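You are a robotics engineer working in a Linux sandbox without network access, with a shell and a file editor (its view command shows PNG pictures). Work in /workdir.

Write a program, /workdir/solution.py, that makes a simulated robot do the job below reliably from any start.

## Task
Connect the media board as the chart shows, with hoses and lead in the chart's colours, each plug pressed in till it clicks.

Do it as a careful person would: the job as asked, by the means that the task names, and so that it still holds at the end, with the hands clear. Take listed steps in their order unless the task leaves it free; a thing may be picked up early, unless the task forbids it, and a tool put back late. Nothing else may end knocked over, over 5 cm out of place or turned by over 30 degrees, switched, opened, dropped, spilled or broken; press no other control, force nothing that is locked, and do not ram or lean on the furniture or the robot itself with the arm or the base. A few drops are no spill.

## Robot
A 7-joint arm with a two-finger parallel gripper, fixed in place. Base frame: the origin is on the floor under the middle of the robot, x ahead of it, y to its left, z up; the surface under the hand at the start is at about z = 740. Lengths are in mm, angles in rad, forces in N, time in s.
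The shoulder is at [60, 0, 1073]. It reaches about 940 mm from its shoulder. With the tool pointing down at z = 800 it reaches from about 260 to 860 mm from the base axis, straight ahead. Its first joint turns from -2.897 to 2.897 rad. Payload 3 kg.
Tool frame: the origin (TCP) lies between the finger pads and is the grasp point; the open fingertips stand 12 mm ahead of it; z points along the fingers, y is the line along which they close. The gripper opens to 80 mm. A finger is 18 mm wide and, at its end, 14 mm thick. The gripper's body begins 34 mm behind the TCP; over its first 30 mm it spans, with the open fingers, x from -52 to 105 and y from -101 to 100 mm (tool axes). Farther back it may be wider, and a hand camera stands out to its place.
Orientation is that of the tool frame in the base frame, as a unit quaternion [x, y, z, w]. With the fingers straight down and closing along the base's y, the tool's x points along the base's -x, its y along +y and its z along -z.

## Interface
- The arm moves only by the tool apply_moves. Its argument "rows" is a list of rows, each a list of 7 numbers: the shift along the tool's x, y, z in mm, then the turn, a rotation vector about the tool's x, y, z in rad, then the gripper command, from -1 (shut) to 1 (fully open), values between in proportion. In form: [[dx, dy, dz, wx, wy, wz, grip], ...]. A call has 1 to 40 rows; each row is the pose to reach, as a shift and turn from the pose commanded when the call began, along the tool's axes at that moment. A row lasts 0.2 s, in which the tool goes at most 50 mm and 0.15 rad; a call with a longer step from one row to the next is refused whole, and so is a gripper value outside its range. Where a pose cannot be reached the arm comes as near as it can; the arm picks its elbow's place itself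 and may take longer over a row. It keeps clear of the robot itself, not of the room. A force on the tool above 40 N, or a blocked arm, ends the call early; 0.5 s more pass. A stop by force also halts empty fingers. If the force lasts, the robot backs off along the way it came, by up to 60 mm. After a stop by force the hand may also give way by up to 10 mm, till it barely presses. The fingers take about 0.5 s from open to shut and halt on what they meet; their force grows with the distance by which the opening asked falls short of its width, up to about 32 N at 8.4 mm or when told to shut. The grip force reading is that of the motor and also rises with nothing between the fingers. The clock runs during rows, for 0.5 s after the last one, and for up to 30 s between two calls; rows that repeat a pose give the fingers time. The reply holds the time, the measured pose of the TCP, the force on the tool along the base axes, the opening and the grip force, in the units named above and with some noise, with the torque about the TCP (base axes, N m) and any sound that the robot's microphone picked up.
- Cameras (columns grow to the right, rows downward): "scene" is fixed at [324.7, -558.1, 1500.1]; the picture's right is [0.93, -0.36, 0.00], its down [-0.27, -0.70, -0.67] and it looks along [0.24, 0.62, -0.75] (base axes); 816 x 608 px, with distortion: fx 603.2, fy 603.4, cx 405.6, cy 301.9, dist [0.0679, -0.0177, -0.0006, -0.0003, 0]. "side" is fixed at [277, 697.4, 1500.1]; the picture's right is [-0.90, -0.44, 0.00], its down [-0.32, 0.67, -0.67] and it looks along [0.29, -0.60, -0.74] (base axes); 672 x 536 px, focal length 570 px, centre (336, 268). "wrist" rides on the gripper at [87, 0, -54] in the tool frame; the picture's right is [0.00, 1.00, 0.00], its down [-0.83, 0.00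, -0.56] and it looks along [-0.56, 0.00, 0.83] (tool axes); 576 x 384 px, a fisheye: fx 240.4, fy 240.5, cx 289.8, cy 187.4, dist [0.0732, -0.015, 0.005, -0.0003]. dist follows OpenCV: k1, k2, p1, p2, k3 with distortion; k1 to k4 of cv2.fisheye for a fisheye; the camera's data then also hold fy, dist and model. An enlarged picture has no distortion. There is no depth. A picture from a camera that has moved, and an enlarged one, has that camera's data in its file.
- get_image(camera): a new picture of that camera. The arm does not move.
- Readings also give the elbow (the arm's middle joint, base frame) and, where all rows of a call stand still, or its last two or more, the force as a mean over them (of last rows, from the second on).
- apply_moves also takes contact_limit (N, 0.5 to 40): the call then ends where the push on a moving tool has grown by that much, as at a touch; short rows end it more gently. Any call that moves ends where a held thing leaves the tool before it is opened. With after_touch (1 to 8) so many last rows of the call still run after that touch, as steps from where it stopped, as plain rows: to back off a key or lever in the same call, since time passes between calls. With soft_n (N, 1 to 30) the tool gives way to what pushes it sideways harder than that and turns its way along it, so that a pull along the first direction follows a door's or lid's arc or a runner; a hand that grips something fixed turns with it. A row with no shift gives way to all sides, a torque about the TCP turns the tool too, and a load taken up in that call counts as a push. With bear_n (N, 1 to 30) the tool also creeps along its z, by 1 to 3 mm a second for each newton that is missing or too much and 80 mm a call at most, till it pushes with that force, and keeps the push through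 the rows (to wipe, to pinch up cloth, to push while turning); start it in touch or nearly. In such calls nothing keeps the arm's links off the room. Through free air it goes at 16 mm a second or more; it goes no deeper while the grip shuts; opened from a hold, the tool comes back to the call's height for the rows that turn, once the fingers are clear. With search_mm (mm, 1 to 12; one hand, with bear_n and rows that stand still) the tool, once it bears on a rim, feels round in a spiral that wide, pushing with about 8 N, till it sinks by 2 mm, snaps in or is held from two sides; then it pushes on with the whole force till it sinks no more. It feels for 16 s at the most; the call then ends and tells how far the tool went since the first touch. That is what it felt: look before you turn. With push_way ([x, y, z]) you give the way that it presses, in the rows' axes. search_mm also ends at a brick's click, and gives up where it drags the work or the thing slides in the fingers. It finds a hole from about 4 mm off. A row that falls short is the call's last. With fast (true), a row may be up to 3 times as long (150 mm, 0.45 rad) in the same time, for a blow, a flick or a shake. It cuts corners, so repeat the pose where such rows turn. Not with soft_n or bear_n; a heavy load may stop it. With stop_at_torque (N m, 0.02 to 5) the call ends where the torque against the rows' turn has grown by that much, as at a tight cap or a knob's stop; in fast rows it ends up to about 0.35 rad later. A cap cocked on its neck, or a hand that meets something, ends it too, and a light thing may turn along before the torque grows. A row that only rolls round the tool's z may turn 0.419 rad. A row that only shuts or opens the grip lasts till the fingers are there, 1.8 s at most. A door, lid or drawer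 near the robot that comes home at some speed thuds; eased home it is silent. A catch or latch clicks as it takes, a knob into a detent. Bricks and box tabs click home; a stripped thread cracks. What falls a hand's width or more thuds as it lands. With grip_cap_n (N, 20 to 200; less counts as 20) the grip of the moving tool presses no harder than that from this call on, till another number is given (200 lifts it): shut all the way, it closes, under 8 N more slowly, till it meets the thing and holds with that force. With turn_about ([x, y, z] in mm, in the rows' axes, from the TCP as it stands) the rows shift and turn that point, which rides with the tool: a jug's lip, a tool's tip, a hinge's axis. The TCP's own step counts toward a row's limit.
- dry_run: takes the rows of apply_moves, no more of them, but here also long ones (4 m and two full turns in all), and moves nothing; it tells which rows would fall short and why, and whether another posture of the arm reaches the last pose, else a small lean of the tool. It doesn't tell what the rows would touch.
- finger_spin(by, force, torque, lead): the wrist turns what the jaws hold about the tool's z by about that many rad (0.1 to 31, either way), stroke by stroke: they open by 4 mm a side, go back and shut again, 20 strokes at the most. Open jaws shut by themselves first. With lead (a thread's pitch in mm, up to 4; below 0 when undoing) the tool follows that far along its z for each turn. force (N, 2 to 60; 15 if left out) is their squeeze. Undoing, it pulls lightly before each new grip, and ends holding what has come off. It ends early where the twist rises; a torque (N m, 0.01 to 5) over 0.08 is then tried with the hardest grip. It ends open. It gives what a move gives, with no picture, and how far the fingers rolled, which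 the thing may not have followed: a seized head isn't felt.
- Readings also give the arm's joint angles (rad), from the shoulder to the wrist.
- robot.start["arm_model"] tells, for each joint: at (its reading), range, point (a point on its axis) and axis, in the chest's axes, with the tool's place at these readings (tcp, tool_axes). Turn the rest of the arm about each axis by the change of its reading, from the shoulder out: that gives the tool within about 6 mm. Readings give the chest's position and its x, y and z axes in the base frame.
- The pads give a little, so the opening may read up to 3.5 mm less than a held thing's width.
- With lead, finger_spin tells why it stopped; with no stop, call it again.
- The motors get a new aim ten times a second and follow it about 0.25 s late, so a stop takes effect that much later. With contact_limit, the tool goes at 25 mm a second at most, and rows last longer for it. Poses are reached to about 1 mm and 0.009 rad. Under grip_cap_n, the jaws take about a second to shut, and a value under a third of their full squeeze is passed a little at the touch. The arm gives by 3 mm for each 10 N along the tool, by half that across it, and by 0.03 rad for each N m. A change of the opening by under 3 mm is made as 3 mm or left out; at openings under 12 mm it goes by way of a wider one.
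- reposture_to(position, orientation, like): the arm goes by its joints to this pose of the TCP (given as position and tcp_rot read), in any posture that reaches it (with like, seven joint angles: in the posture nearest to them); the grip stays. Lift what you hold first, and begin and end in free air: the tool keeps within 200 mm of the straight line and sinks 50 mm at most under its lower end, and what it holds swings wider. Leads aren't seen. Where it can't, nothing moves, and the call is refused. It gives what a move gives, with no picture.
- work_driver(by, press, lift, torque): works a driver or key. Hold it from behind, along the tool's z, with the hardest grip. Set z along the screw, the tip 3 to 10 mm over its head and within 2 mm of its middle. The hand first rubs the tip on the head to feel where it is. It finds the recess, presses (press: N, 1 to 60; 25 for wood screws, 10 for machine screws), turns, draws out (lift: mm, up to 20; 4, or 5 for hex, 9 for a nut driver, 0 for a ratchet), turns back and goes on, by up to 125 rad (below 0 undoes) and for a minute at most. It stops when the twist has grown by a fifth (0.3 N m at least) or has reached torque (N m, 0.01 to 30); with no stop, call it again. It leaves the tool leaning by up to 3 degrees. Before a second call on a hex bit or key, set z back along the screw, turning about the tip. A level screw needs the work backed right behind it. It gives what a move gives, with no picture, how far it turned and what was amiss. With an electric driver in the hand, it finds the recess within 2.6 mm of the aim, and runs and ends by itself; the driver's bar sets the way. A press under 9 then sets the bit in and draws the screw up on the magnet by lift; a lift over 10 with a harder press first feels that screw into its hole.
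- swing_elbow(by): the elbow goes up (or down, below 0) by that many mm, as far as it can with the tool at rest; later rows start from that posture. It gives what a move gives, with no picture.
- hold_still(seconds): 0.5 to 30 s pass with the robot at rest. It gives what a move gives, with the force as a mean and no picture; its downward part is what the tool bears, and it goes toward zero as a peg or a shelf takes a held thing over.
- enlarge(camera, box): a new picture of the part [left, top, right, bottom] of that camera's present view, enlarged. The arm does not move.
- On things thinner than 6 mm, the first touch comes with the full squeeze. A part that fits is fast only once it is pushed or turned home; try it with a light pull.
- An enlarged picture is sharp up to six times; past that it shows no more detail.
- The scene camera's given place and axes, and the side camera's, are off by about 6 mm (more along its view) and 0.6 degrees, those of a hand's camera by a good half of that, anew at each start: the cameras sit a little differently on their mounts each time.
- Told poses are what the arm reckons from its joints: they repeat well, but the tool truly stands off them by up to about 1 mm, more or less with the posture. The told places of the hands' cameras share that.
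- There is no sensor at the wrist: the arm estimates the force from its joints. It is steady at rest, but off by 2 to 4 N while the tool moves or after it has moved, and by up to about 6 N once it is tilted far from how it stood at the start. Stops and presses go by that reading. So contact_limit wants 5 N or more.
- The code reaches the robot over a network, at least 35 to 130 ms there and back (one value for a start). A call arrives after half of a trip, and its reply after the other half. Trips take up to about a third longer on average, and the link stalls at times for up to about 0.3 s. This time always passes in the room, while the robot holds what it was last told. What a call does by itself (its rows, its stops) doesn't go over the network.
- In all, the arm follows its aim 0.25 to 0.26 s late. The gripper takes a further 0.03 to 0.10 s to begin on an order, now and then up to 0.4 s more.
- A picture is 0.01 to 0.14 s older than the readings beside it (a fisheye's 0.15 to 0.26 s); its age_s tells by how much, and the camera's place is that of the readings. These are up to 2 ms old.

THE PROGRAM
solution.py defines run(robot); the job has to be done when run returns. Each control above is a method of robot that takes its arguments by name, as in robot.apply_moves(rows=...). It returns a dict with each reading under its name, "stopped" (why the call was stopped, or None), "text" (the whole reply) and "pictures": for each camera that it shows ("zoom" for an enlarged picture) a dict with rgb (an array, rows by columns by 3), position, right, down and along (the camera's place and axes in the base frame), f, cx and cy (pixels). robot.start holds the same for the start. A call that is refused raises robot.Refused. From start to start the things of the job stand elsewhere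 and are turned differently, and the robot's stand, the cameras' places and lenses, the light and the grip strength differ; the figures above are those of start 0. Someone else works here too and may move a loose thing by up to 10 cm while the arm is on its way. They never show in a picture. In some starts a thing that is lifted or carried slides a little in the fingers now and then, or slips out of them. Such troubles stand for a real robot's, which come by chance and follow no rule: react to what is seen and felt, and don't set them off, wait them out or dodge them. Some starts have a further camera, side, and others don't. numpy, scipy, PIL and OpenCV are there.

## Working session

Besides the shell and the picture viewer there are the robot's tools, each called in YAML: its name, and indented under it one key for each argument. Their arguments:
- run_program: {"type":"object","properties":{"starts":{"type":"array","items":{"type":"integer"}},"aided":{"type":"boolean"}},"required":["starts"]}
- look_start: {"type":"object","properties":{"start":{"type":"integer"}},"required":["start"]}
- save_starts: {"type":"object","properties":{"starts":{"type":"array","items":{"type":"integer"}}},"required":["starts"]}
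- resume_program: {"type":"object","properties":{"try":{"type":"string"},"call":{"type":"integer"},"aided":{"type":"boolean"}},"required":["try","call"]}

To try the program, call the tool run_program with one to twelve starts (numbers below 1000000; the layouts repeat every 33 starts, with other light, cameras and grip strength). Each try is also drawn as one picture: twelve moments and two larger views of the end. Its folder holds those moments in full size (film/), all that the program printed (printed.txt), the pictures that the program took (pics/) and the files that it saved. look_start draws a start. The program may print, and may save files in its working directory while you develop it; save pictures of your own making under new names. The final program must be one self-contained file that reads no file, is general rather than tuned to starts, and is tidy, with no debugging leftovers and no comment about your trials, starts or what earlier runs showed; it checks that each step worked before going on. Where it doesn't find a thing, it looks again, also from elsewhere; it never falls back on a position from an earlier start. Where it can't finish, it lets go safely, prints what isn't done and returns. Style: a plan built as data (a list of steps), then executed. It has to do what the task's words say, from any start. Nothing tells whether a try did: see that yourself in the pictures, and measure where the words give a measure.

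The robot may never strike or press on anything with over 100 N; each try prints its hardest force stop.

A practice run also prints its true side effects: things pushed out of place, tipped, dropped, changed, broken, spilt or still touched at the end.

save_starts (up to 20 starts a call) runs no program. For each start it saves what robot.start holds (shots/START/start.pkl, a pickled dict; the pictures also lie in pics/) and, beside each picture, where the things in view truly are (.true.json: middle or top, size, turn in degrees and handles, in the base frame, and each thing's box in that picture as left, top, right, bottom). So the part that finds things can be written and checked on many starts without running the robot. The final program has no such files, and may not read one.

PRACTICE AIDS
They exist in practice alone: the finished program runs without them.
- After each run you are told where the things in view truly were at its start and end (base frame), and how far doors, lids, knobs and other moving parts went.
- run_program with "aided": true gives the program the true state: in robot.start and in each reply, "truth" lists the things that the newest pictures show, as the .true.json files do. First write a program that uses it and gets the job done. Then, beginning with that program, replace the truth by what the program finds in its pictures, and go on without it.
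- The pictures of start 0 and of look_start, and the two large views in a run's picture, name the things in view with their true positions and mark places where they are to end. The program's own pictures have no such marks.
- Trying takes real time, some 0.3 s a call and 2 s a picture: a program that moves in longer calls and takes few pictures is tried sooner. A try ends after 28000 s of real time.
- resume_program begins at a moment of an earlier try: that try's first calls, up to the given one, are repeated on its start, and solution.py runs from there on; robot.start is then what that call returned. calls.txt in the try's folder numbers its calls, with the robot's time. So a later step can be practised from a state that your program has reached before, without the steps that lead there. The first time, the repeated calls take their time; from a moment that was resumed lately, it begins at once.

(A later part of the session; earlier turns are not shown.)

View /workdir/tmp/a.png

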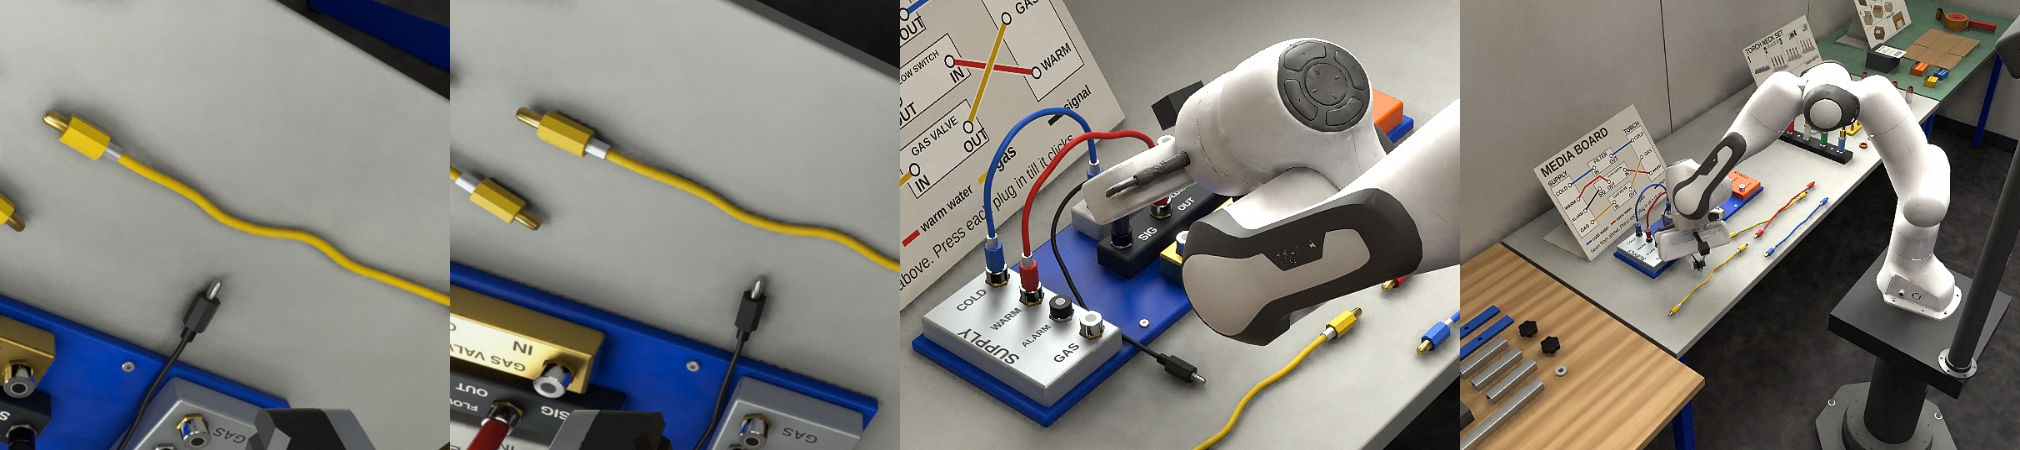

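```bash
cd /workdir && wc -l src/*.py dev.py && cat src/00_head.py src/10_geometry.py src/20_camera.py src/25_linkage.py src/30_arm.py
```

```text
   39 src/00_head.py
   77 src/10_geometry.py
   64 src/20_camera.py
   39 src/25_linkage.py
   99 src/30_arm.py
   93 src/40_board.py
  185 src/50_plugs.py
  187 src/60_room.py
  175 src/65_ways.py
  384 src/70_job.py
  109 dev.py
 1451 total
"""Connects the media board as its chart shows: six hoses and a lead, each plug pressed till it clicks.

Lengths are in mm and forces in N; angles are in degrees, except joint angles and rows (rad).
"""
import itertools
import re
from dataclasses import dataclass, replace

import cv2
import numpy as np
from scipy.optimize import least_squares
from scipy.spatial.transform import Rotation, Slerp

# The board in its own frame: the origin is on the bench under its middle, x points to the chart
# and y to the supply block.
SOCKETS = {
    'supply cold': (53, 178), 'supply warm': (12, 178), 'supply alarm': (-23, 178), 'supply gas': (-58, 178),
    'filter in': (53, 48), 'filter out': (53, -48),
    'switch sig': (0, 75), 'switch out': (0, 22), 'switch in': (0, -72),
    'valve in': (-53, 48), 'valve out': (-53, -48),
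    'torch cold': (53, -178), 'torch gas': (0, -178), 'torch warm': (-53, -178),
}
COLOURS = ('blue', 'red', 'yellow', 'black')
PLATE_TOP, BLOCK_TOP, SOCKET_TOP = 12.0, 38.0, 52.0
PLATE = (-80, 80, -260, 260)
BLOCKS = {
    'supply': (-73, 73, 159, 250), 'torch': (-73, 73, -250, -159),
    'filter': (34, 72, -66, 66), 'switch': (-19, 19, -90, 90), 'valve': (-72, -34, -66, 66),
}
BENCH = (-300, 90, -560, 414)
BENCH_HEIGHT = 740.0


class Trouble(Exception):
    """A step did not go as it should."""


class OutOfReach(Trouble):
    """The arm fell well short of a pose."""


# ---------------------------------------------------------------- geometry

UP = np.array([0.0, 0.0, 1.0])


def norm(v):
    return np.linalg.norm(v, axis=-1)


def unit(v):
    v = np.asarray(v, float)
    return v / (norm(v)[..., None] + 1e-12)


def turn(axis, degrees):
    return Rotation.from_rotvec(unit(axis) * np.radians(degrees)).as_matrix()


def rotvec(matrix):
    return Rotation.from_matrix(matrix).as_rotvec()


def toward(degrees):
    """The level unit vector with this azimuth."""
    return np.array([np.cos(np.radians(degrees)), np.sin(np.radians(degrees)), 0.0])


def azimuth(v):
    return float(np.degrees(np.arctan2(v[1], v[0])))


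def grid(*axes):
    return np.stack(np.meshgrid(*axes, indexing='ij'), -1).astype(float)


@dataclass
class Pose:
    """A frame: its origin, and its axes as columns."""
    at: np.ndarray
    axes: np.ndarray

    def __matmul__(self, other):
        return Pose(self.outer(other.at), self.axes @ other.axes)

    def inverse(self):
        return Pose(-self.at @ self.axes, self.axes.T)

    def outer(self, points):
        return np.asarray(points, float) @ self.axes.T + self.at

    def inner(self, points):
        return (np.asarray(points, float) - self.at) @ self.axes

    def shifted(self, by):
        return Pose(self.at + by, self.axes)


def angle_between(one, other):
    return float(np.degrees(norm(rotvec(one.axes.T @ other.axes))))


def paced(way, shift, twist):
    """Poses along a way of poses, after its first, at most shift mm and twist rad apart."""
    places = np.array([pose.at for pose in way])
    turns = Rotation.from_matrix([pose.axes for pose in way])
    spans = np.maximum(norm(np.diff(places, axis=0)) / shift, (turns[:-1].inv() * turns[1:]).magnitude() / twist)
    times = np.concatenate([[0], np.cumsum(spans + 1e-6)])
    ticks = np.linspace(0, times[-1], int(np.ceil(times[-1])) + 1)[1:]
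    places = np.column_stack([np.interp(ticks, times, column) for column in places.T])
    return [Pose(at, axes) for at, axes in zip(places, Slerp(times, turns)(ticks).as_matrix())]


def upright(at, heading):
    """The tool pointing straight down, its camera looking along the heading."""
    return Pose(np.asarray(at, float), turn(UP, heading) @ np.diag([-1.0, 1.0, -1.0]))


# ---------------------------------------------------------------- pictures

def ramp(value, zero, one):
    return np.clip((value - zero) / (one - zero), 0.0, 1.0)


def likeness(rgb, colour):
    """How much each pixel (0..1 floats) looks like a named colour, from 0 to 1."""
    hsv = cv2.cvtColor(rgb.reshape(1, -1, 3).astype(np.float32), cv2.COLOR_RGB2HSV).reshape(rgb.shape)
    hue, saturation, value = np.moveaxis(hsv, -1, 0)
    if colour == 'black':
        return ramp(value, 0.52, 0.36) * ramp(saturation * value, 0.13, 0.07)
    if colour == 'steel':
        return ramp(value, 0.12, 0.3) * ramp(saturation, 0.55, 0.25)
    middle, width, least = {'blue': (222, 28, 0.25), 'red': (0, 16, 0.3), 'yellow': (48, 20, 0.25),
                            'brass': (42, 24, 0.2), 'orange': (18, 18, 0.25)}[colour]
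    off = np.abs((hue - middle + 180) % 360 - 180)
    return ramp(off, width, 0.55 * width) * ramp(saturation, least, least + 0.2) * ramp(value, 0.04, 0.12)


class View:
    """A picture with its camera; mount corrects the camera's told place."""

    def __init__(self, picture, mount=None):
        self.lens = picture
        self.rgb = picture['rgb'].astype(np.float32) / 255
        axes = np.column_stack([picture['right'], picture['down'], picture['along']])
        self.told = Pose(np.array(picture['position'], float), axes)
        self.pose = self.told if mount is None else self.told @ mount

    def balanced(self):
        """The picture, scaled so that its bright and colourless parts are a light neutral grey."""
        pixels = self.rgb[::6, ::6].reshape(-1, 3)
        plain = pixels[pixels.min(1) >= 0.7 * pixels.max(1)]
        if len(plain) < 100:
            return self.rgb
        bright = plain[plain.sum(1) >= 0.7 * np.percentile(plain.sum(1), 93)]
        return self.rgb * (0.75 / np.maximum(np.median(bright, axis=0), 0.3))

    def project(self, points):
        x, y, z = np.moveaxis(self.pose.inner(points), -1, 0)
        lens = self.lens
        if lens.get('model') == 'fisheye':
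            off_axis = np.hypot(x, y) + 1e-9
            angle = np.arctan2(off_axis, z)
            scale = angle * np.polyval([*lens['dist'][::-1], 1], angle ** 2) / off_axis
        else:
            scale = 1 / np.maximum(z, 1.0)
            if lens.get('dist') is not None:
                k1, k2, _, _, k3 = lens['dist']
                scale = scale * np.polyval([k3, k2, k1, 1], np.minimum((x * x + y * y) * scale ** 2, 1.5))
        return np.stack([x * scale * lens['f'] + lens['cx'], y * scale * lens.get('fy', lens['f']) + lens['cy']], -1)

    def shows(self, points, margin=0):
        pixels = self.project(points)
        return np.all((pixels > margin) & (pixels < np.array(self.rgb.shape[1::-1]) - 1 - margin), axis=-1)

    def sample(self, points, image=None):
        """The picture's values (or those of an image made from it) at a 2D array of points."""
        image = self.rgb if image is None else image
        return cv2.remap(image, self.project(points).astype(np.float32), None, cv2.INTER_LINEAR,
                         borderMode=cv2.BORDER_REPLICATE)


# ---------------------------------------------------------------- the arm

class Linkage:
    """The arm's joints, to foresee how near a way brings them to their stops."""

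    def __init__(self, start):
        model, chest = start['arm_model'], np.array(start['chest position'])
        self.rest = np.array(model['at'])
        self.low, self.high = np.transpose(model['range'])
        self.points, self.axes = chest + model['point'], unit(model['axis'])
        self.tool = Pose(chest + model['tcp'], np.transpose(model['tool_axes']))

    def correction(self, joints, goal):
        """The least change of the joints that takes the tool toward a goal."""
        spins = Rotation.from_rotvec(self.axes * (joints - self.rest)[:, None]).as_matrix()
        links = list(itertools.accumulate((Pose(point - spin @ point, spin) for point, spin in zip(self.points, spins)),
                                          Pose.__matmul__))
        points = np.array([link.outer(point) for link, point in zip(links, self.points)])
        axes = np.array([link.axes @ axis for link, axis in zip(links, self.axes)])
        tool = links[-1] @ self.tool
        error = np.concatenate([(goal.at - tool.at) / 1000, rotvec(goal.axes @ tool.axes.T)])
        effects = np.hstack([np.cross(axes, tool.at - points) / 1000, axes])
        return effects @ np.linalg.solve(effects.T @ effects + 1e-4 * np.eye(6), error)

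    def follow(self, joints, way):
        """The joint angles along a way of poses."""
        course = []
        for goal in paced(way, 40, 0.15):
            for _ in range(3):
                change = self.correction(joints, goal)
                joints = joints + change / max(1.0, np.abs(change).max() / 0.4)
            course.append(joints)
        return np.array(course)

    def leeway(self, course):
        """The least angle (rad) that any joint has left in a course of joint angles."""
        return np.minimum(course - self.low, self.high - course).min()


class Arm:
    """Moves the tool through poses of the base frame and takes pictures with the wrist camera."""

    def __init__(self, robot):
        self.robot = robot
        self.linkage = Linkage(robot.start)
        self.read(robot.start)
        self.aim = self.pose
        self.grip = 1.0
        self.wrist = View(robot.start['pictures']['wrist'])
        self.eye = self.pose.inverse() @ self.wrist.told
        self.mount = Pose(np.zeros(3), np.eye(3))

    def read(self, reply):
        self.pose = Pose(np.array(reply['position'], float), Rotation.from_quat(reply['tcp_rot']).as_matrix())
        self.force = np.array(reply['contact_force'], float)
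        self.gap = reply['finger_gap']
        self.joints = np.array(reply['joint angles'], float)
        return reply

    def rows(self, poses):
        steps = [self.aim.inverse() @ pose for pose in poses]
        return [[*step.at.tolist(), *rotvec(step.axes).tolist(), self.grip] for step in steps]

    def move(self, *goals, gap=None, step=45.0, rest=0, pressing=False, **options):
        """Goes through the goals; raises Trouble if it is stopped or keeps falling short, unless it is pressing."""
        if gap is not None:
            self.grip = gap / 40 - 1
        poses = paced([self.aim, *goals], step, 0.135)
        poses += poses[-1:] * rest
        shortfalls = 0
        while True:
            count = 1
            while count < min(len(poses), 40) and angle_between(self.aim, poses[count]) < 160:
                count += 1
            reply = self.read(self.robot.apply_moves(rows=self.rows(poses[:count]), **options))
            short = re.search(r'out of reach.*?row (\d+)', reply['text'])
            self.aim = poses[count - 1] if pressing and not (short or reply['stopped']) else self.pose
            poses = poses[int(short[1]) if short else count:]
            if reply['stopped'] and not pressing:
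                raise Trouble('the hand was stopped on its way')
            if pressing or not (poses or short):
                return reply
            if short:
                shortfalls += 1
                if shortfalls > 2 or len(poses) < 2 + rest:
                    raise OutOfReach('the arm could not reach')
                poses = paced([self.aim, poses[1]], step, 0.135) + poses[2:]

    def reaches(self, *goals):
        """Whether the arm could go through the goals from where it is."""
        return 'every row is in reach' in self.robot.dry_run(rows=self.rows(goals))['text']

    def easiest(self, approach, ways, least, ample):
        """Picks one of the ways that may follow an approach, or None if none leaves the joints the least leeway.

        Earlier ways are preferred, and so is more leeway up to what is ample (rad).
        """
        joints = self.joints
        if approach:
            course = self.linkage.follow(joints, [self.aim, *approach])
            if self.linkage.leeway(course[len(course) // 4:]) < least:
                return None
            joints = course[-1]
        rated = []
        for rank, way in enumerate(ways):
            leeway = self.linkage.leeway(self.linkage.follow(joints, [[self.aim, *approach][-1], *way]))
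            self.note('leeway', leeway)
            if leeway > least and self.reaches(*approach, *way):
                rated.append((min(leeway, ample) - 0.015 * rank, way))
                if leeway > ample:
                    break
        return max(rated, key=lambda entry: entry[0])[1] if rated else None

    def twisted(self):
        """Whether the elbow or the wrist is far from where it belongs with the tool upright."""
        return abs(self.joints[2]) > 0.6 or abs(self.joints[4]) > 1.0

    def unwind(self, pose):
        """Goes by the joints to an upright pose in free air, with the elbow up and the wrist untwisted."""
        like = [np.radians(azimuth(pose.at)), 0.3, 0.0, 1.9, 0.0, 0.9, 0.0]
        self.read(self.robot.reposture_to(position=pose.at.tolist(), like=like,
                                          orientation=Rotation.from_matrix(pose.axes).as_quat().tolist()))
        self.aim = self.pose

    def overview(self):
        return View(self.robot.get_image(camera='wrist')['pictures']['wrist'], self.mount)

    def look(self, target, radius):
        """An enlarged wrist picture of a ball around the target."""
        self.wrist.pose = self.pose @ self.eye @ self.mount
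        middle = self.wrist.project(target)
        size = np.array(self.wrist.rgb.shape[1::-1])
        half = np.clip(self.wrist.lens['f'] * np.arctan2(radius, norm(target - self.wrist.pose.at)), 40, 150)
        middle = np.clip(middle, half, size - half)
        box = [int(round(edge)) for edge in (*(middle - half), *(middle + half))]
        return View(self.robot.enlarge(camera='wrist', box=box)['pictures']['zoom'], self.mount)
```

```bash
cd /workdir && cat src/60_room.py src/65_ways.py
```

```text
# ---------------------------------------------------------------- room for the hand

OPEN_GAP = 23.0


def hand_boxes(gap):
    """The hand as boxes in the tool frame, the six of the fingers first: their bounds and their axes."""
    g = gap / 2
    fingers = [(-9, 9, g, g + 14, -6, 12), (-10, 10, g, g + 20, -18, -6), (-11, 11, g, g + 27, -34, -18)]
    fingers += [(x0, x1, -y1, -y0, z0, z1) for x0, x1, y0, y1, z0, z1 in fingers]
    body = [(-19, 19, -101, 101, -55, -34), (-25, 25, -101, 101, -80, -55), (-32, 32, -101, 101, -105, -80),
            (-52, -25, -21, 21, -82, -46), (-50, 50, -50, 50, -260, -108)]
    camera = [(26, 54, -13, 13, -117, -91), (-27, 26, -5, 5, -110, -88)]
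    axes = [np.eye(3)] * len(fingers + body) + [turn([0, 1, 0], -34)] * len(camera)
    return np.array(fingers + body + camera, float).reshape(-1, 3, 2), np.array(axes)


def hand_distances(points, gap):
    """The distance of each tool-frame point from each box of the hand; it is negative inside."""
    bounds, axes = hand_boxes(gap)
    points = (points @ axes).swapaxes(0, 1)
    beyond = np.maximum(bounds[:, :, 0] - points, points - bounds[:, :, 1])
    return norm(np.maximum(beyond, 0)) + np.minimum(beyond.max(-1), 0)


def bow(one, other, count=40):
    """The likely course of a hose between two plugs."""
    t = np.linspace(0, 1, count)[:, None]
    for reach in range(20, 260, 10):
        knots = one.collar, one.collar - reach * one.axis, other.collar - reach * other.axis, other.collar
        curve = sum(weight * t ** n * (1 - t) ** (3 - n) * knots[n] for n, weight in enumerate((1, 3, 3, 1)))
        if norm(np.diff(curve, axis=0)).sum() > HOSE_LENGTH:
            break
    return curve


def wrist_heading(heading, place):
    """The heading, counted within the range through which the wrist can turn at this place."""
    least = azimuth(place) - 175
    return (heading - least) % 360 + least


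def heading_and_lean(pose):
    """Splits a tool pose into its heading and its lean (a rotation vector)."""
    _, _, z, w = Rotation.from_matrix(pose.axes @ upright(pose.at, 0).axes.T).as_quat()
    heading = wrist_heading(2 * np.degrees(np.arctan2(z, w)), pose.at)
    return heading, rotvec(pose.axes @ upright(pose.at, heading).axes.T)


def blend(one, other, part):
    """A pose between two others, turning the way that keeps the wrist off its stops."""
    heading, lean = (a + (b - a) * part for a, b in zip(heading_and_lean(one), heading_and_lean(other)))
    pose = upright(one.at + (other.at - one.at) * part, heading)
    return Pose(pose.at, Rotation.from_rotvec(lean).as_matrix() @ pose.axes)


def holding(held, at, axis, closing):
    """The tool pose that puts a held plug (tool frame) at a place and axis, the fingers closing along a direction."""
    def frame(origin, first, second):
        third = unit(np.cross(first, second))
        return Pose(origin, np.column_stack([first, np.cross(third, first), third]))
    return frame(at, axis, closing) @ frame(held.at, held.axis, [0, 1, 0]).inverse()


def leaning(held, at, heading, tilt=0, side=0):
    """The tool pose that holds a plug tip down with this heading, its hose end then tilted toward a side."""
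    tipped = turn(toward(side + 90), tilt)
    return holding(held, at, tipped @ -UP, tipped @ toward(heading + 90))


def above(pose, distance):
    """The pose raised as steeply as the plane between the fingers allows."""
    closing = pose.axes[:, 1]
    return pose.shifted(distance * unit(UP - closing[2] * closing))


def fingertip_hold(slant, back):
    """A plug in the fingertips, slanted against the fingers so that its hose passes the palm."""
    axis = turn([0, 1, 0], slant) @ UP
    return Plug(back * axis + 9 * np.cross(axis, [0, 1, 0]), axis)


class Board:
    """The measured board, with what has been plugged into it."""

    def __init__(self, frame):
        self.frame = frame
        self.seated = {}
        self.hoses = {}
        layers = [(PLATE, PLATE_TOP), *itertools.product(BLOCKS.values(), (BLOCK_TOP, BLOCK_TOP - 13))]
        faces = [grid(np.linspace(x0, x1, (x1 - x0) // 7), np.linspace(y0, y1, (y1 - y0) // 7), [top]).reshape(-1, 3)
                 for (x0, x1, y0, y1), top in layers]
        rims = [socket_points() + 9.7 * toward(angle) for angle in range(0, 360, 45)]
        self.solid = frame.outer(np.vstack(faces + rims))

    def mouth(self, socket):
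        return self.frame.outer([*SOCKETS[socket], SOCKET_TOP])

    def plug_in(self, socket):
        return Plug(self.mouth(socket) + BODY_HALF * UP, -UP)

    def seat(self, step):
        """Notes that the step's plug is home, and how its hose now runs from that socket."""
        plug = self.plug_in(step.socket)
        self.seated[step.socket] = step.colour
        if step.mate:
            self.hoses[step.socket] = bow(plug, self.plug_in(step.mate))
            self.hoses[step.mate] = self.hoses[step.socket][::-1]
        else:
            tail = self.toward(step.tail - 6)
            self.hoses[step.socket] = bow(plug, Plug(self.mouth(step.socket) + 200 * tail - 32 * UP, unit(tail - UP)))

    def looks_seated(self, socket, views):
        """Whether some view shows the plug's colour right down at the socket's rim."""
        shares = []
        for view in views:
            front = unit((view.pose.at - self.mouth(socket)) * [1, 1, 0])
            patch = grid([6.5], np.linspace(-3.5, 3.5, 5), np.linspace(2, 7, 5))[0] @ [front, np.cross(front, UP), UP]
            shares.append(likeness(view.sample(self.mouth(socket) + patch, view.balanced()), self.seated[socket]).mean())
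        return max(shares) > 0.3

    def unseat(self, socket):
        del self.seated[socket], self.hoses[socket]

    def toward(self, degrees):
        return self.frame.axes @ toward(degrees)

    def height_over(self, points):
        """How far points are over the bench, plate or block under them."""
        x, y, z = np.moveaxis(self.frame.inner(points), -1, 0)
        top = np.zeros_like(z)
        for (x0, x1, y0, y1), level in [(PLATE, PLATE_TOP), *((block, BLOCK_TOP) for block in BLOCKS.values())]:
            top = np.where((x > x0) & (x < x1) & (y > y0) & (y < y1), level, top)
        return z - top

    def unlikely(self, at, axis):
        """A penalty for loose plugs that would be sunk in something, afloat, or pointing upward."""
        low = np.minimum(self.height_over(at) - 7, self.height_over(at + TIP_END * axis) - 2)
        return 0.02 * np.maximum(0, -1.5 - low) + 0.04 * ramp(low, 2, 12) + 0.1 * ramp(axis[:, 2], 0.05, 0.6)

    def settled(self, plug):
        """The plug as seen; one that is nearly flat on the bench is taken to be just that."""
        height = plug.at[2] - self.frame.at[2]
        if height > 10 or abs(plug.axis[2]) > 0.15:
            return plug
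        return Plug(plug.at + (BODY_RADIUS - height) * UP, unit(plug.axis * [1, 1, 0]), plug.fit)

    def clutter(self, views, plug, colour):
        """Points on top of the other hoses and plugs that lie on the bench around a plug."""
        x, y, _ = self.frame.inner(plug.at)
        span = np.arange(-170, 171, 2)
        cells = grid(x + span, y + span, [5])[:, :, 0]
        plan = self.frame.outer(cells)
        along = (plan - plug.at) @ plug.axis
        aside = norm(plan - plug.at - np.clip(along, -170, TIP_END)[..., None] * plug.axis)
        samples = [view.sample(plan, view.balanced()) for view in views]
        taken = np.zeros(along.shape, bool)
        for name in COLOURS:
            seen = np.min([likeness(rgb, name) for rgb in samples], axis=0) > 0.5
            taken |= seen & ((aside > 22) if name == colour else (aside > 12) | (along < COLLAR_END - 6))
        taken &= (cells[..., 0] > BENCH[0] + 4) & (cells[..., 1] < BENCH[3] - 4) & (self.height_over(plan) > 0)
        taken = cv2.morphologyEx(taken.astype(np.uint8), cv2.MORPH_OPEN, np.ones((2, 2)))
        thick = cv2.morphologyEx(taken, cv2.MORPH_OPEN, np.ones((6, 6)))
        return np.vstack([plan[taken > 0] + UP, plan[thick > 0] + 5 * UP, plan[thick > 0] + 9 * UP])

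    def clearance(self, pose, gap):
        """How far the fingers, and the rest of the hand, are from anything hard. The fingers may near the bench."""
        plugs = [self.mouth(socket) + height * UP + 7 * toward(angle)
                 for socket in self.seated for height in (12, 24, 34) for angle in (0, 90, 180, 270)]
        points = pose.inner(np.vstack([self.solid, *plugs]))
        points = points[(np.abs(points[:, 1]) < 125) & (points[:, 2] < 35) & (np.abs(points[:, 0] - 30) < 105)]
        apart = hand_distances(points, gap).min(0, initial=22.0)
        bounds, axes = hand_boxes(gap)
        corners = np.array([list(itertools.product(*box)) for box in bounds]) @ axes.transpose(0, 2, 1)
        x, y, z = np.moveaxis(self.frame.inner(pose.outer(corners)), -1, 0)
        chart = np.maximum(0.9 * (92 + 0.49 * z - x), z - 275)
        neighbours = np.maximum(np.minimum(y - BENCH[2], BENCH[3] + 90 - y), z - np.where(y < 0, 170, 90))
        z[:6] += 5
        apart = np.minimum(apart, np.minimum(z, np.minimum(chart, neighbours)).min(1))
        return apart[:6].min(), apart[6:].min()

    def hose_clearance(self, pose, gap, but=None):
        """How far the hand is from the hoses that stand on the board."""
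        curves = [curve for socket, curve in self.hoses.items() if socket != but]
        return hand_distances(pose.inner(np.vstack(curves)), gap).min() - 3 if curves else np.inf


# ---------------------------------------------------------------- planning the hand's ways

OVER = 24.0
ROLL = 85.0
FLAT_HOLDS = ((37, 7), (40, 8), (43, 8.5), (46, 8.5))
STEEP_HOLDS = ((65, 4), (90, 0))


@dataclass
class Step:
    """One plug to press in. Directions are azimuths in the board's frame.

    The hand looks along the heading as it presses. For a hose's first plug, tail tells where the other end is
    to come to rest; for its second plug, mate names the socket of the first.
    """
    colour: str
    socket: str
    heading: float
    tail: float = None
    mate: str = None


@dataclass
class Grasp:
    """A way to take a plug: the tool's pose, the plug in the tool frame, and how awkward it is."""
    plug: Plug
    pose: Pose
    held: Plug
    cost: float

    def is_like(self, other):
        return norm(self.plug.at - other.plug.at) < 15 and angle_between(self.pose, other.pose) < 14


def shortfall(value, wanted):
    return max(0.0, wanted - value)


def route(board, begin, goal):
    """A way for the empty hand between two poses, as low as is clear."""
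    count = int(max(3, norm(goal.at - begin.at) / 35, abs(heading_and_lean(goal)[0] - heading_and_lean(begin)[0]) / 18))
    direct = [blend(begin, goal, part) for part in np.linspace(0, 1, count + 1)]
    for height in (0, 120, 170, 220, 270):
        way = [pose.shifted(UP * shortfall(pose.at[2], board.frame.at[2] + height)) for pose in direct]
        if all(min(board.clearance(pose, OPEN_GAP)) > 15 and board.hose_clearance(pose, OPEN_GAP) > 22 for pose in way[1:-1]):
            break
    return way + [goal]


def grasps(board, step, plug, clutter, holds=FLAT_HOLDS):
    """The ways to take a plug that leave the hand clear of hard things, best first."""
    plug = board.settled(plug)
    heading = wrist_heading(azimuth(-plug.axis), plug.at)
    behind = (plug.at - clutter) @ plug.axis
    covered = behind[(behind > 20) & (norm(np.cross(plug.at - clutter, plug.axis)) < 8)].min(initial=170)
    found = []
    for (slant, back), roll in itertools.product(holds, range(-72, 73, 6)):
        held = fingertip_hold(slant, back)
        pose = holding(held, plug.at, plug.axis, turn(plug.axis, roll) @ toward(heading + 90))
        fingers, hand = board.clearance(pose, OPEN_GAP)
        if fingers < 1.5 or hand < 3 or min(board.clearance(above(pose, 30), OPEN_GAP)) < 2:
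            continue
        crowding = shortfall(hand_distances(pose.inner(clutter), OPEN_GAP).min(initial=9), 2.5)
        cost = (roll ** 2 / 400 + 2 * abs(slant - 38) + 3 * shortfall(fingers, 5) + 2 * shortfall(hand, 8) + 20 * crowding
                + shortfall(board.hose_clearance(pose, OPEN_GAP), 0))
        if step.mate:
            pivot = board.mouth(step.mate)
            swing = azimuth(board.mouth(step.socket) - pivot) % 360 - azimuth(plug.at - pivot) % 360
            cost += 0.15 * abs(step.heading - heading + roll - 2 * swing)
        else:
            on_the_left = board.frame.inner(plug.at - 150 * plug.axis)[1] > 40
            cost += 0.03 * abs(heading - 70) + 0.15 * (170 - covered) + (0 if on_the_left else 10)
        found.append(Grasp(plug, pose, held, cost))
    return sorted(found, key=lambda grasp: grasp.cost)


def seats(board, step, held, heading, spread=36, leans=(0,)):
    """A few tool poses, about this heading, with which the held plug is home in its socket; best first."""
    rated = []
    for off, lean in itertools.product(range(-spread, spread + 1, 2), leans):
        closing = board.toward(heading + off + 90)
        axis = turn(closing, lean) @ -UP
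        pose = holding(held, board.plug_in(step.socket).at - 18 * (UP + axis), axis, closing)
        fingers, hand = board.clearance(pose, OPEN_GAP)
        if min(fingers, hand) > 1:
            rated.append((abs(off) + 12 * lean + 2 * shortfall(hand, 6)
                          + shortfall(board.hose_clearance(pose, OPEN_GAP, step.mate), 3), pose))
    found = []
    for _, pose in sorted(rated, key=lambda seat: seat[0]):
        if all(angle_between(pose, other) > 11 for other in found):
            found.append(pose)
    return found


def hose_landing(board, step, held, seat, side):
    """Turns a hanging hose to the step's side and lowers it: being stiff, it sets its tail down by itself."""
    mouth, final = board.mouth(step.socket), heading_and_lean(seat)[0]
    tail = azimuth(board.toward(step.tail)) % 360
    roll = min(tail - final, ROLL)
    top = mouth + 50 * toward(tail) + 333 * UP
    top[:2] *= max(1, 700 / norm(top[:2]))
    way = [leaning(held, top, heading - roll, 10, heading) for heading in np.linspace(side, tail, 4)]
    return way + [leaning(held, mouth + out * toward(tail) + height * UP, tail - roll, tilt, tail)
                  for out, height, tilt in ((65, 240, 10), (60, 120, 10), (30, 70, 5), (8, 42, 0))]


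def lead_landing(board, step, held, seat, side):
    """Sets the tail of the limp lead down on the open bench, and trails it from there to the socket."""
    mouth, final = board.mouth(step.socket), heading_and_lean(seat)[0]
    return [leaning(held, mouth + out * board.toward(step.tail) + height * UP, final + 45 * part, 20 * part, final + 45 * part)
            for out, height, part in ((170, 275, 1), (245, 215, 1), (245, 160, 1), (160, 130, 1), (80, 100, 1),
                                      (30, 65, 0.6), (8, 42, 0.2))]


def first_way(board, step, grasp, seat):
    """Lifts a hose by one plug, bends it aside, and sets its tail down while the plug comes over the socket.

    A hose keeps the way that it was first bent. So the plug is rolled while it is still level, and only then
    set upright: the tail then hangs beside the hand and lands in front of the board.
    """
    held = grasp.held
    lying = wrist_heading(azimuth(-grasp.plug.axis), grasp.plug.at)
    pivot = board.frame.outer([-130, 0.5 * SOCKETS[step.socket][1] + 110, 320])
    side = azimuth(pivot) + 50
    station = pivot - 130 * toward(side)
    landing = (lead_landing if step.colour == 'black' else hose_landing)(board, step, held, seat, side)
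    x, y, _ = board.frame.inner(grasp.plug.at + 220 * toward(lying))
    hanging = board.frame.outer([np.clip(x, -230, -140), np.clip(y, -250, 220), 300])
    hanging[:2] *= min(1, 680 / norm(hanging[:2]))
    lifted = hanging - 130 * toward(lying)
    way = [above(grasp.pose, 25)]
    way += [leaning(held, grasp.plug.at + (lifted - grasp.plug.at) * [onward, onward, up], lying, 90, lying)
            for onward, up in ((0.15, 0.38), (0.55, 0.7))]
    for part in np.linspace(0, 1, 2 + int(abs(side - lying) / 35)):
        heading = lying + part * (side - lying)
        way.append(leaning(held, hanging + part * (pivot - hanging) - 130 * toward(heading), heading, 90, heading))
    way += [leaning(held, station + onward * (landing[0].at - station), side - part * ROLL, tilt, side)
            for part, tilt, onward in ((0.5, 85, 0), (0.9, 70, 0), (1.1, 50, 0.15), (1.1, 20, 0.5))]
    return way + landing + [seat.shifted(OVER * UP)]


def second_way(board, step, grasp, seat):
    """Swings the free plug round its seated mate and brings it over the socket."""
    over = seat.shifted(45 * UP)
    lifted = above(grasp.pose, 40)
    pivot = board.frame.inner(board.mouth(step.mate))
    ends = board.frame.inner([lifted.at, over.at]) - pivot
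    way = [above(grasp.pose, 25), lifted]
    for part in np.linspace(0, 1, 7):
        angle = np.interp(part, [0, 1], [azimuth(end) % 360 for end in ends])
        place = pivot + np.interp(part, [0, 1], norm(ends[:, :2])) * toward(angle)
        way.append(Pose(board.frame.outer([*place[:2], 135 if part else 110]), blend(lifted, over, part).axes))
    return way + [over, seat.shifted(OVER * UP)]


def clearing_ways(board, step, grasp, clutter):
    """Ways to draw a plug out to the open bench and lay it down there, best first."""
    at = grasp.plug.at
    if step.mate:
        outward = np.array([board.toward(angle) for angle in range(150, 195, 3)])
        places = board.mouth(step.mate) + 195 * outward + (BODY_RADIUS + 1.5 - SOCKET_TOP) * UP
        detour = norm(places - board.hoses[step.mate][-1])
    else:
        onward = np.arange(40, 140, 10) * (1 if grasp.plug.axis[1] > 0 else -1)
        lines = np.clip(board.frame.inner(at)[1] + onward, -440, 360)
        places = board.frame.outer(grid(np.arange(-270, -195, 10), lines, [BODY_RADIUS + 1.5]).reshape(-1, 3))
        outward = unit((grasp.plug.axis + (places - at) / 300) * [0.5, 1, 0])
        detour = norm(places - at)
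    room = norm(places[:, None] - clutter).min(1, initial=45)
    lifted = above(grasp.pose, 45)
    for best in np.argsort(0.2 * detour - room)[:9:3]:
        laid = holding(grasp.held, places[best], outward[best], np.cross(outward[best], UP))
        yield [above(grasp.pose, 25), lifted, laid.shifted((lifted.at - laid.at) * UP), above(laid, 25), laid]
```

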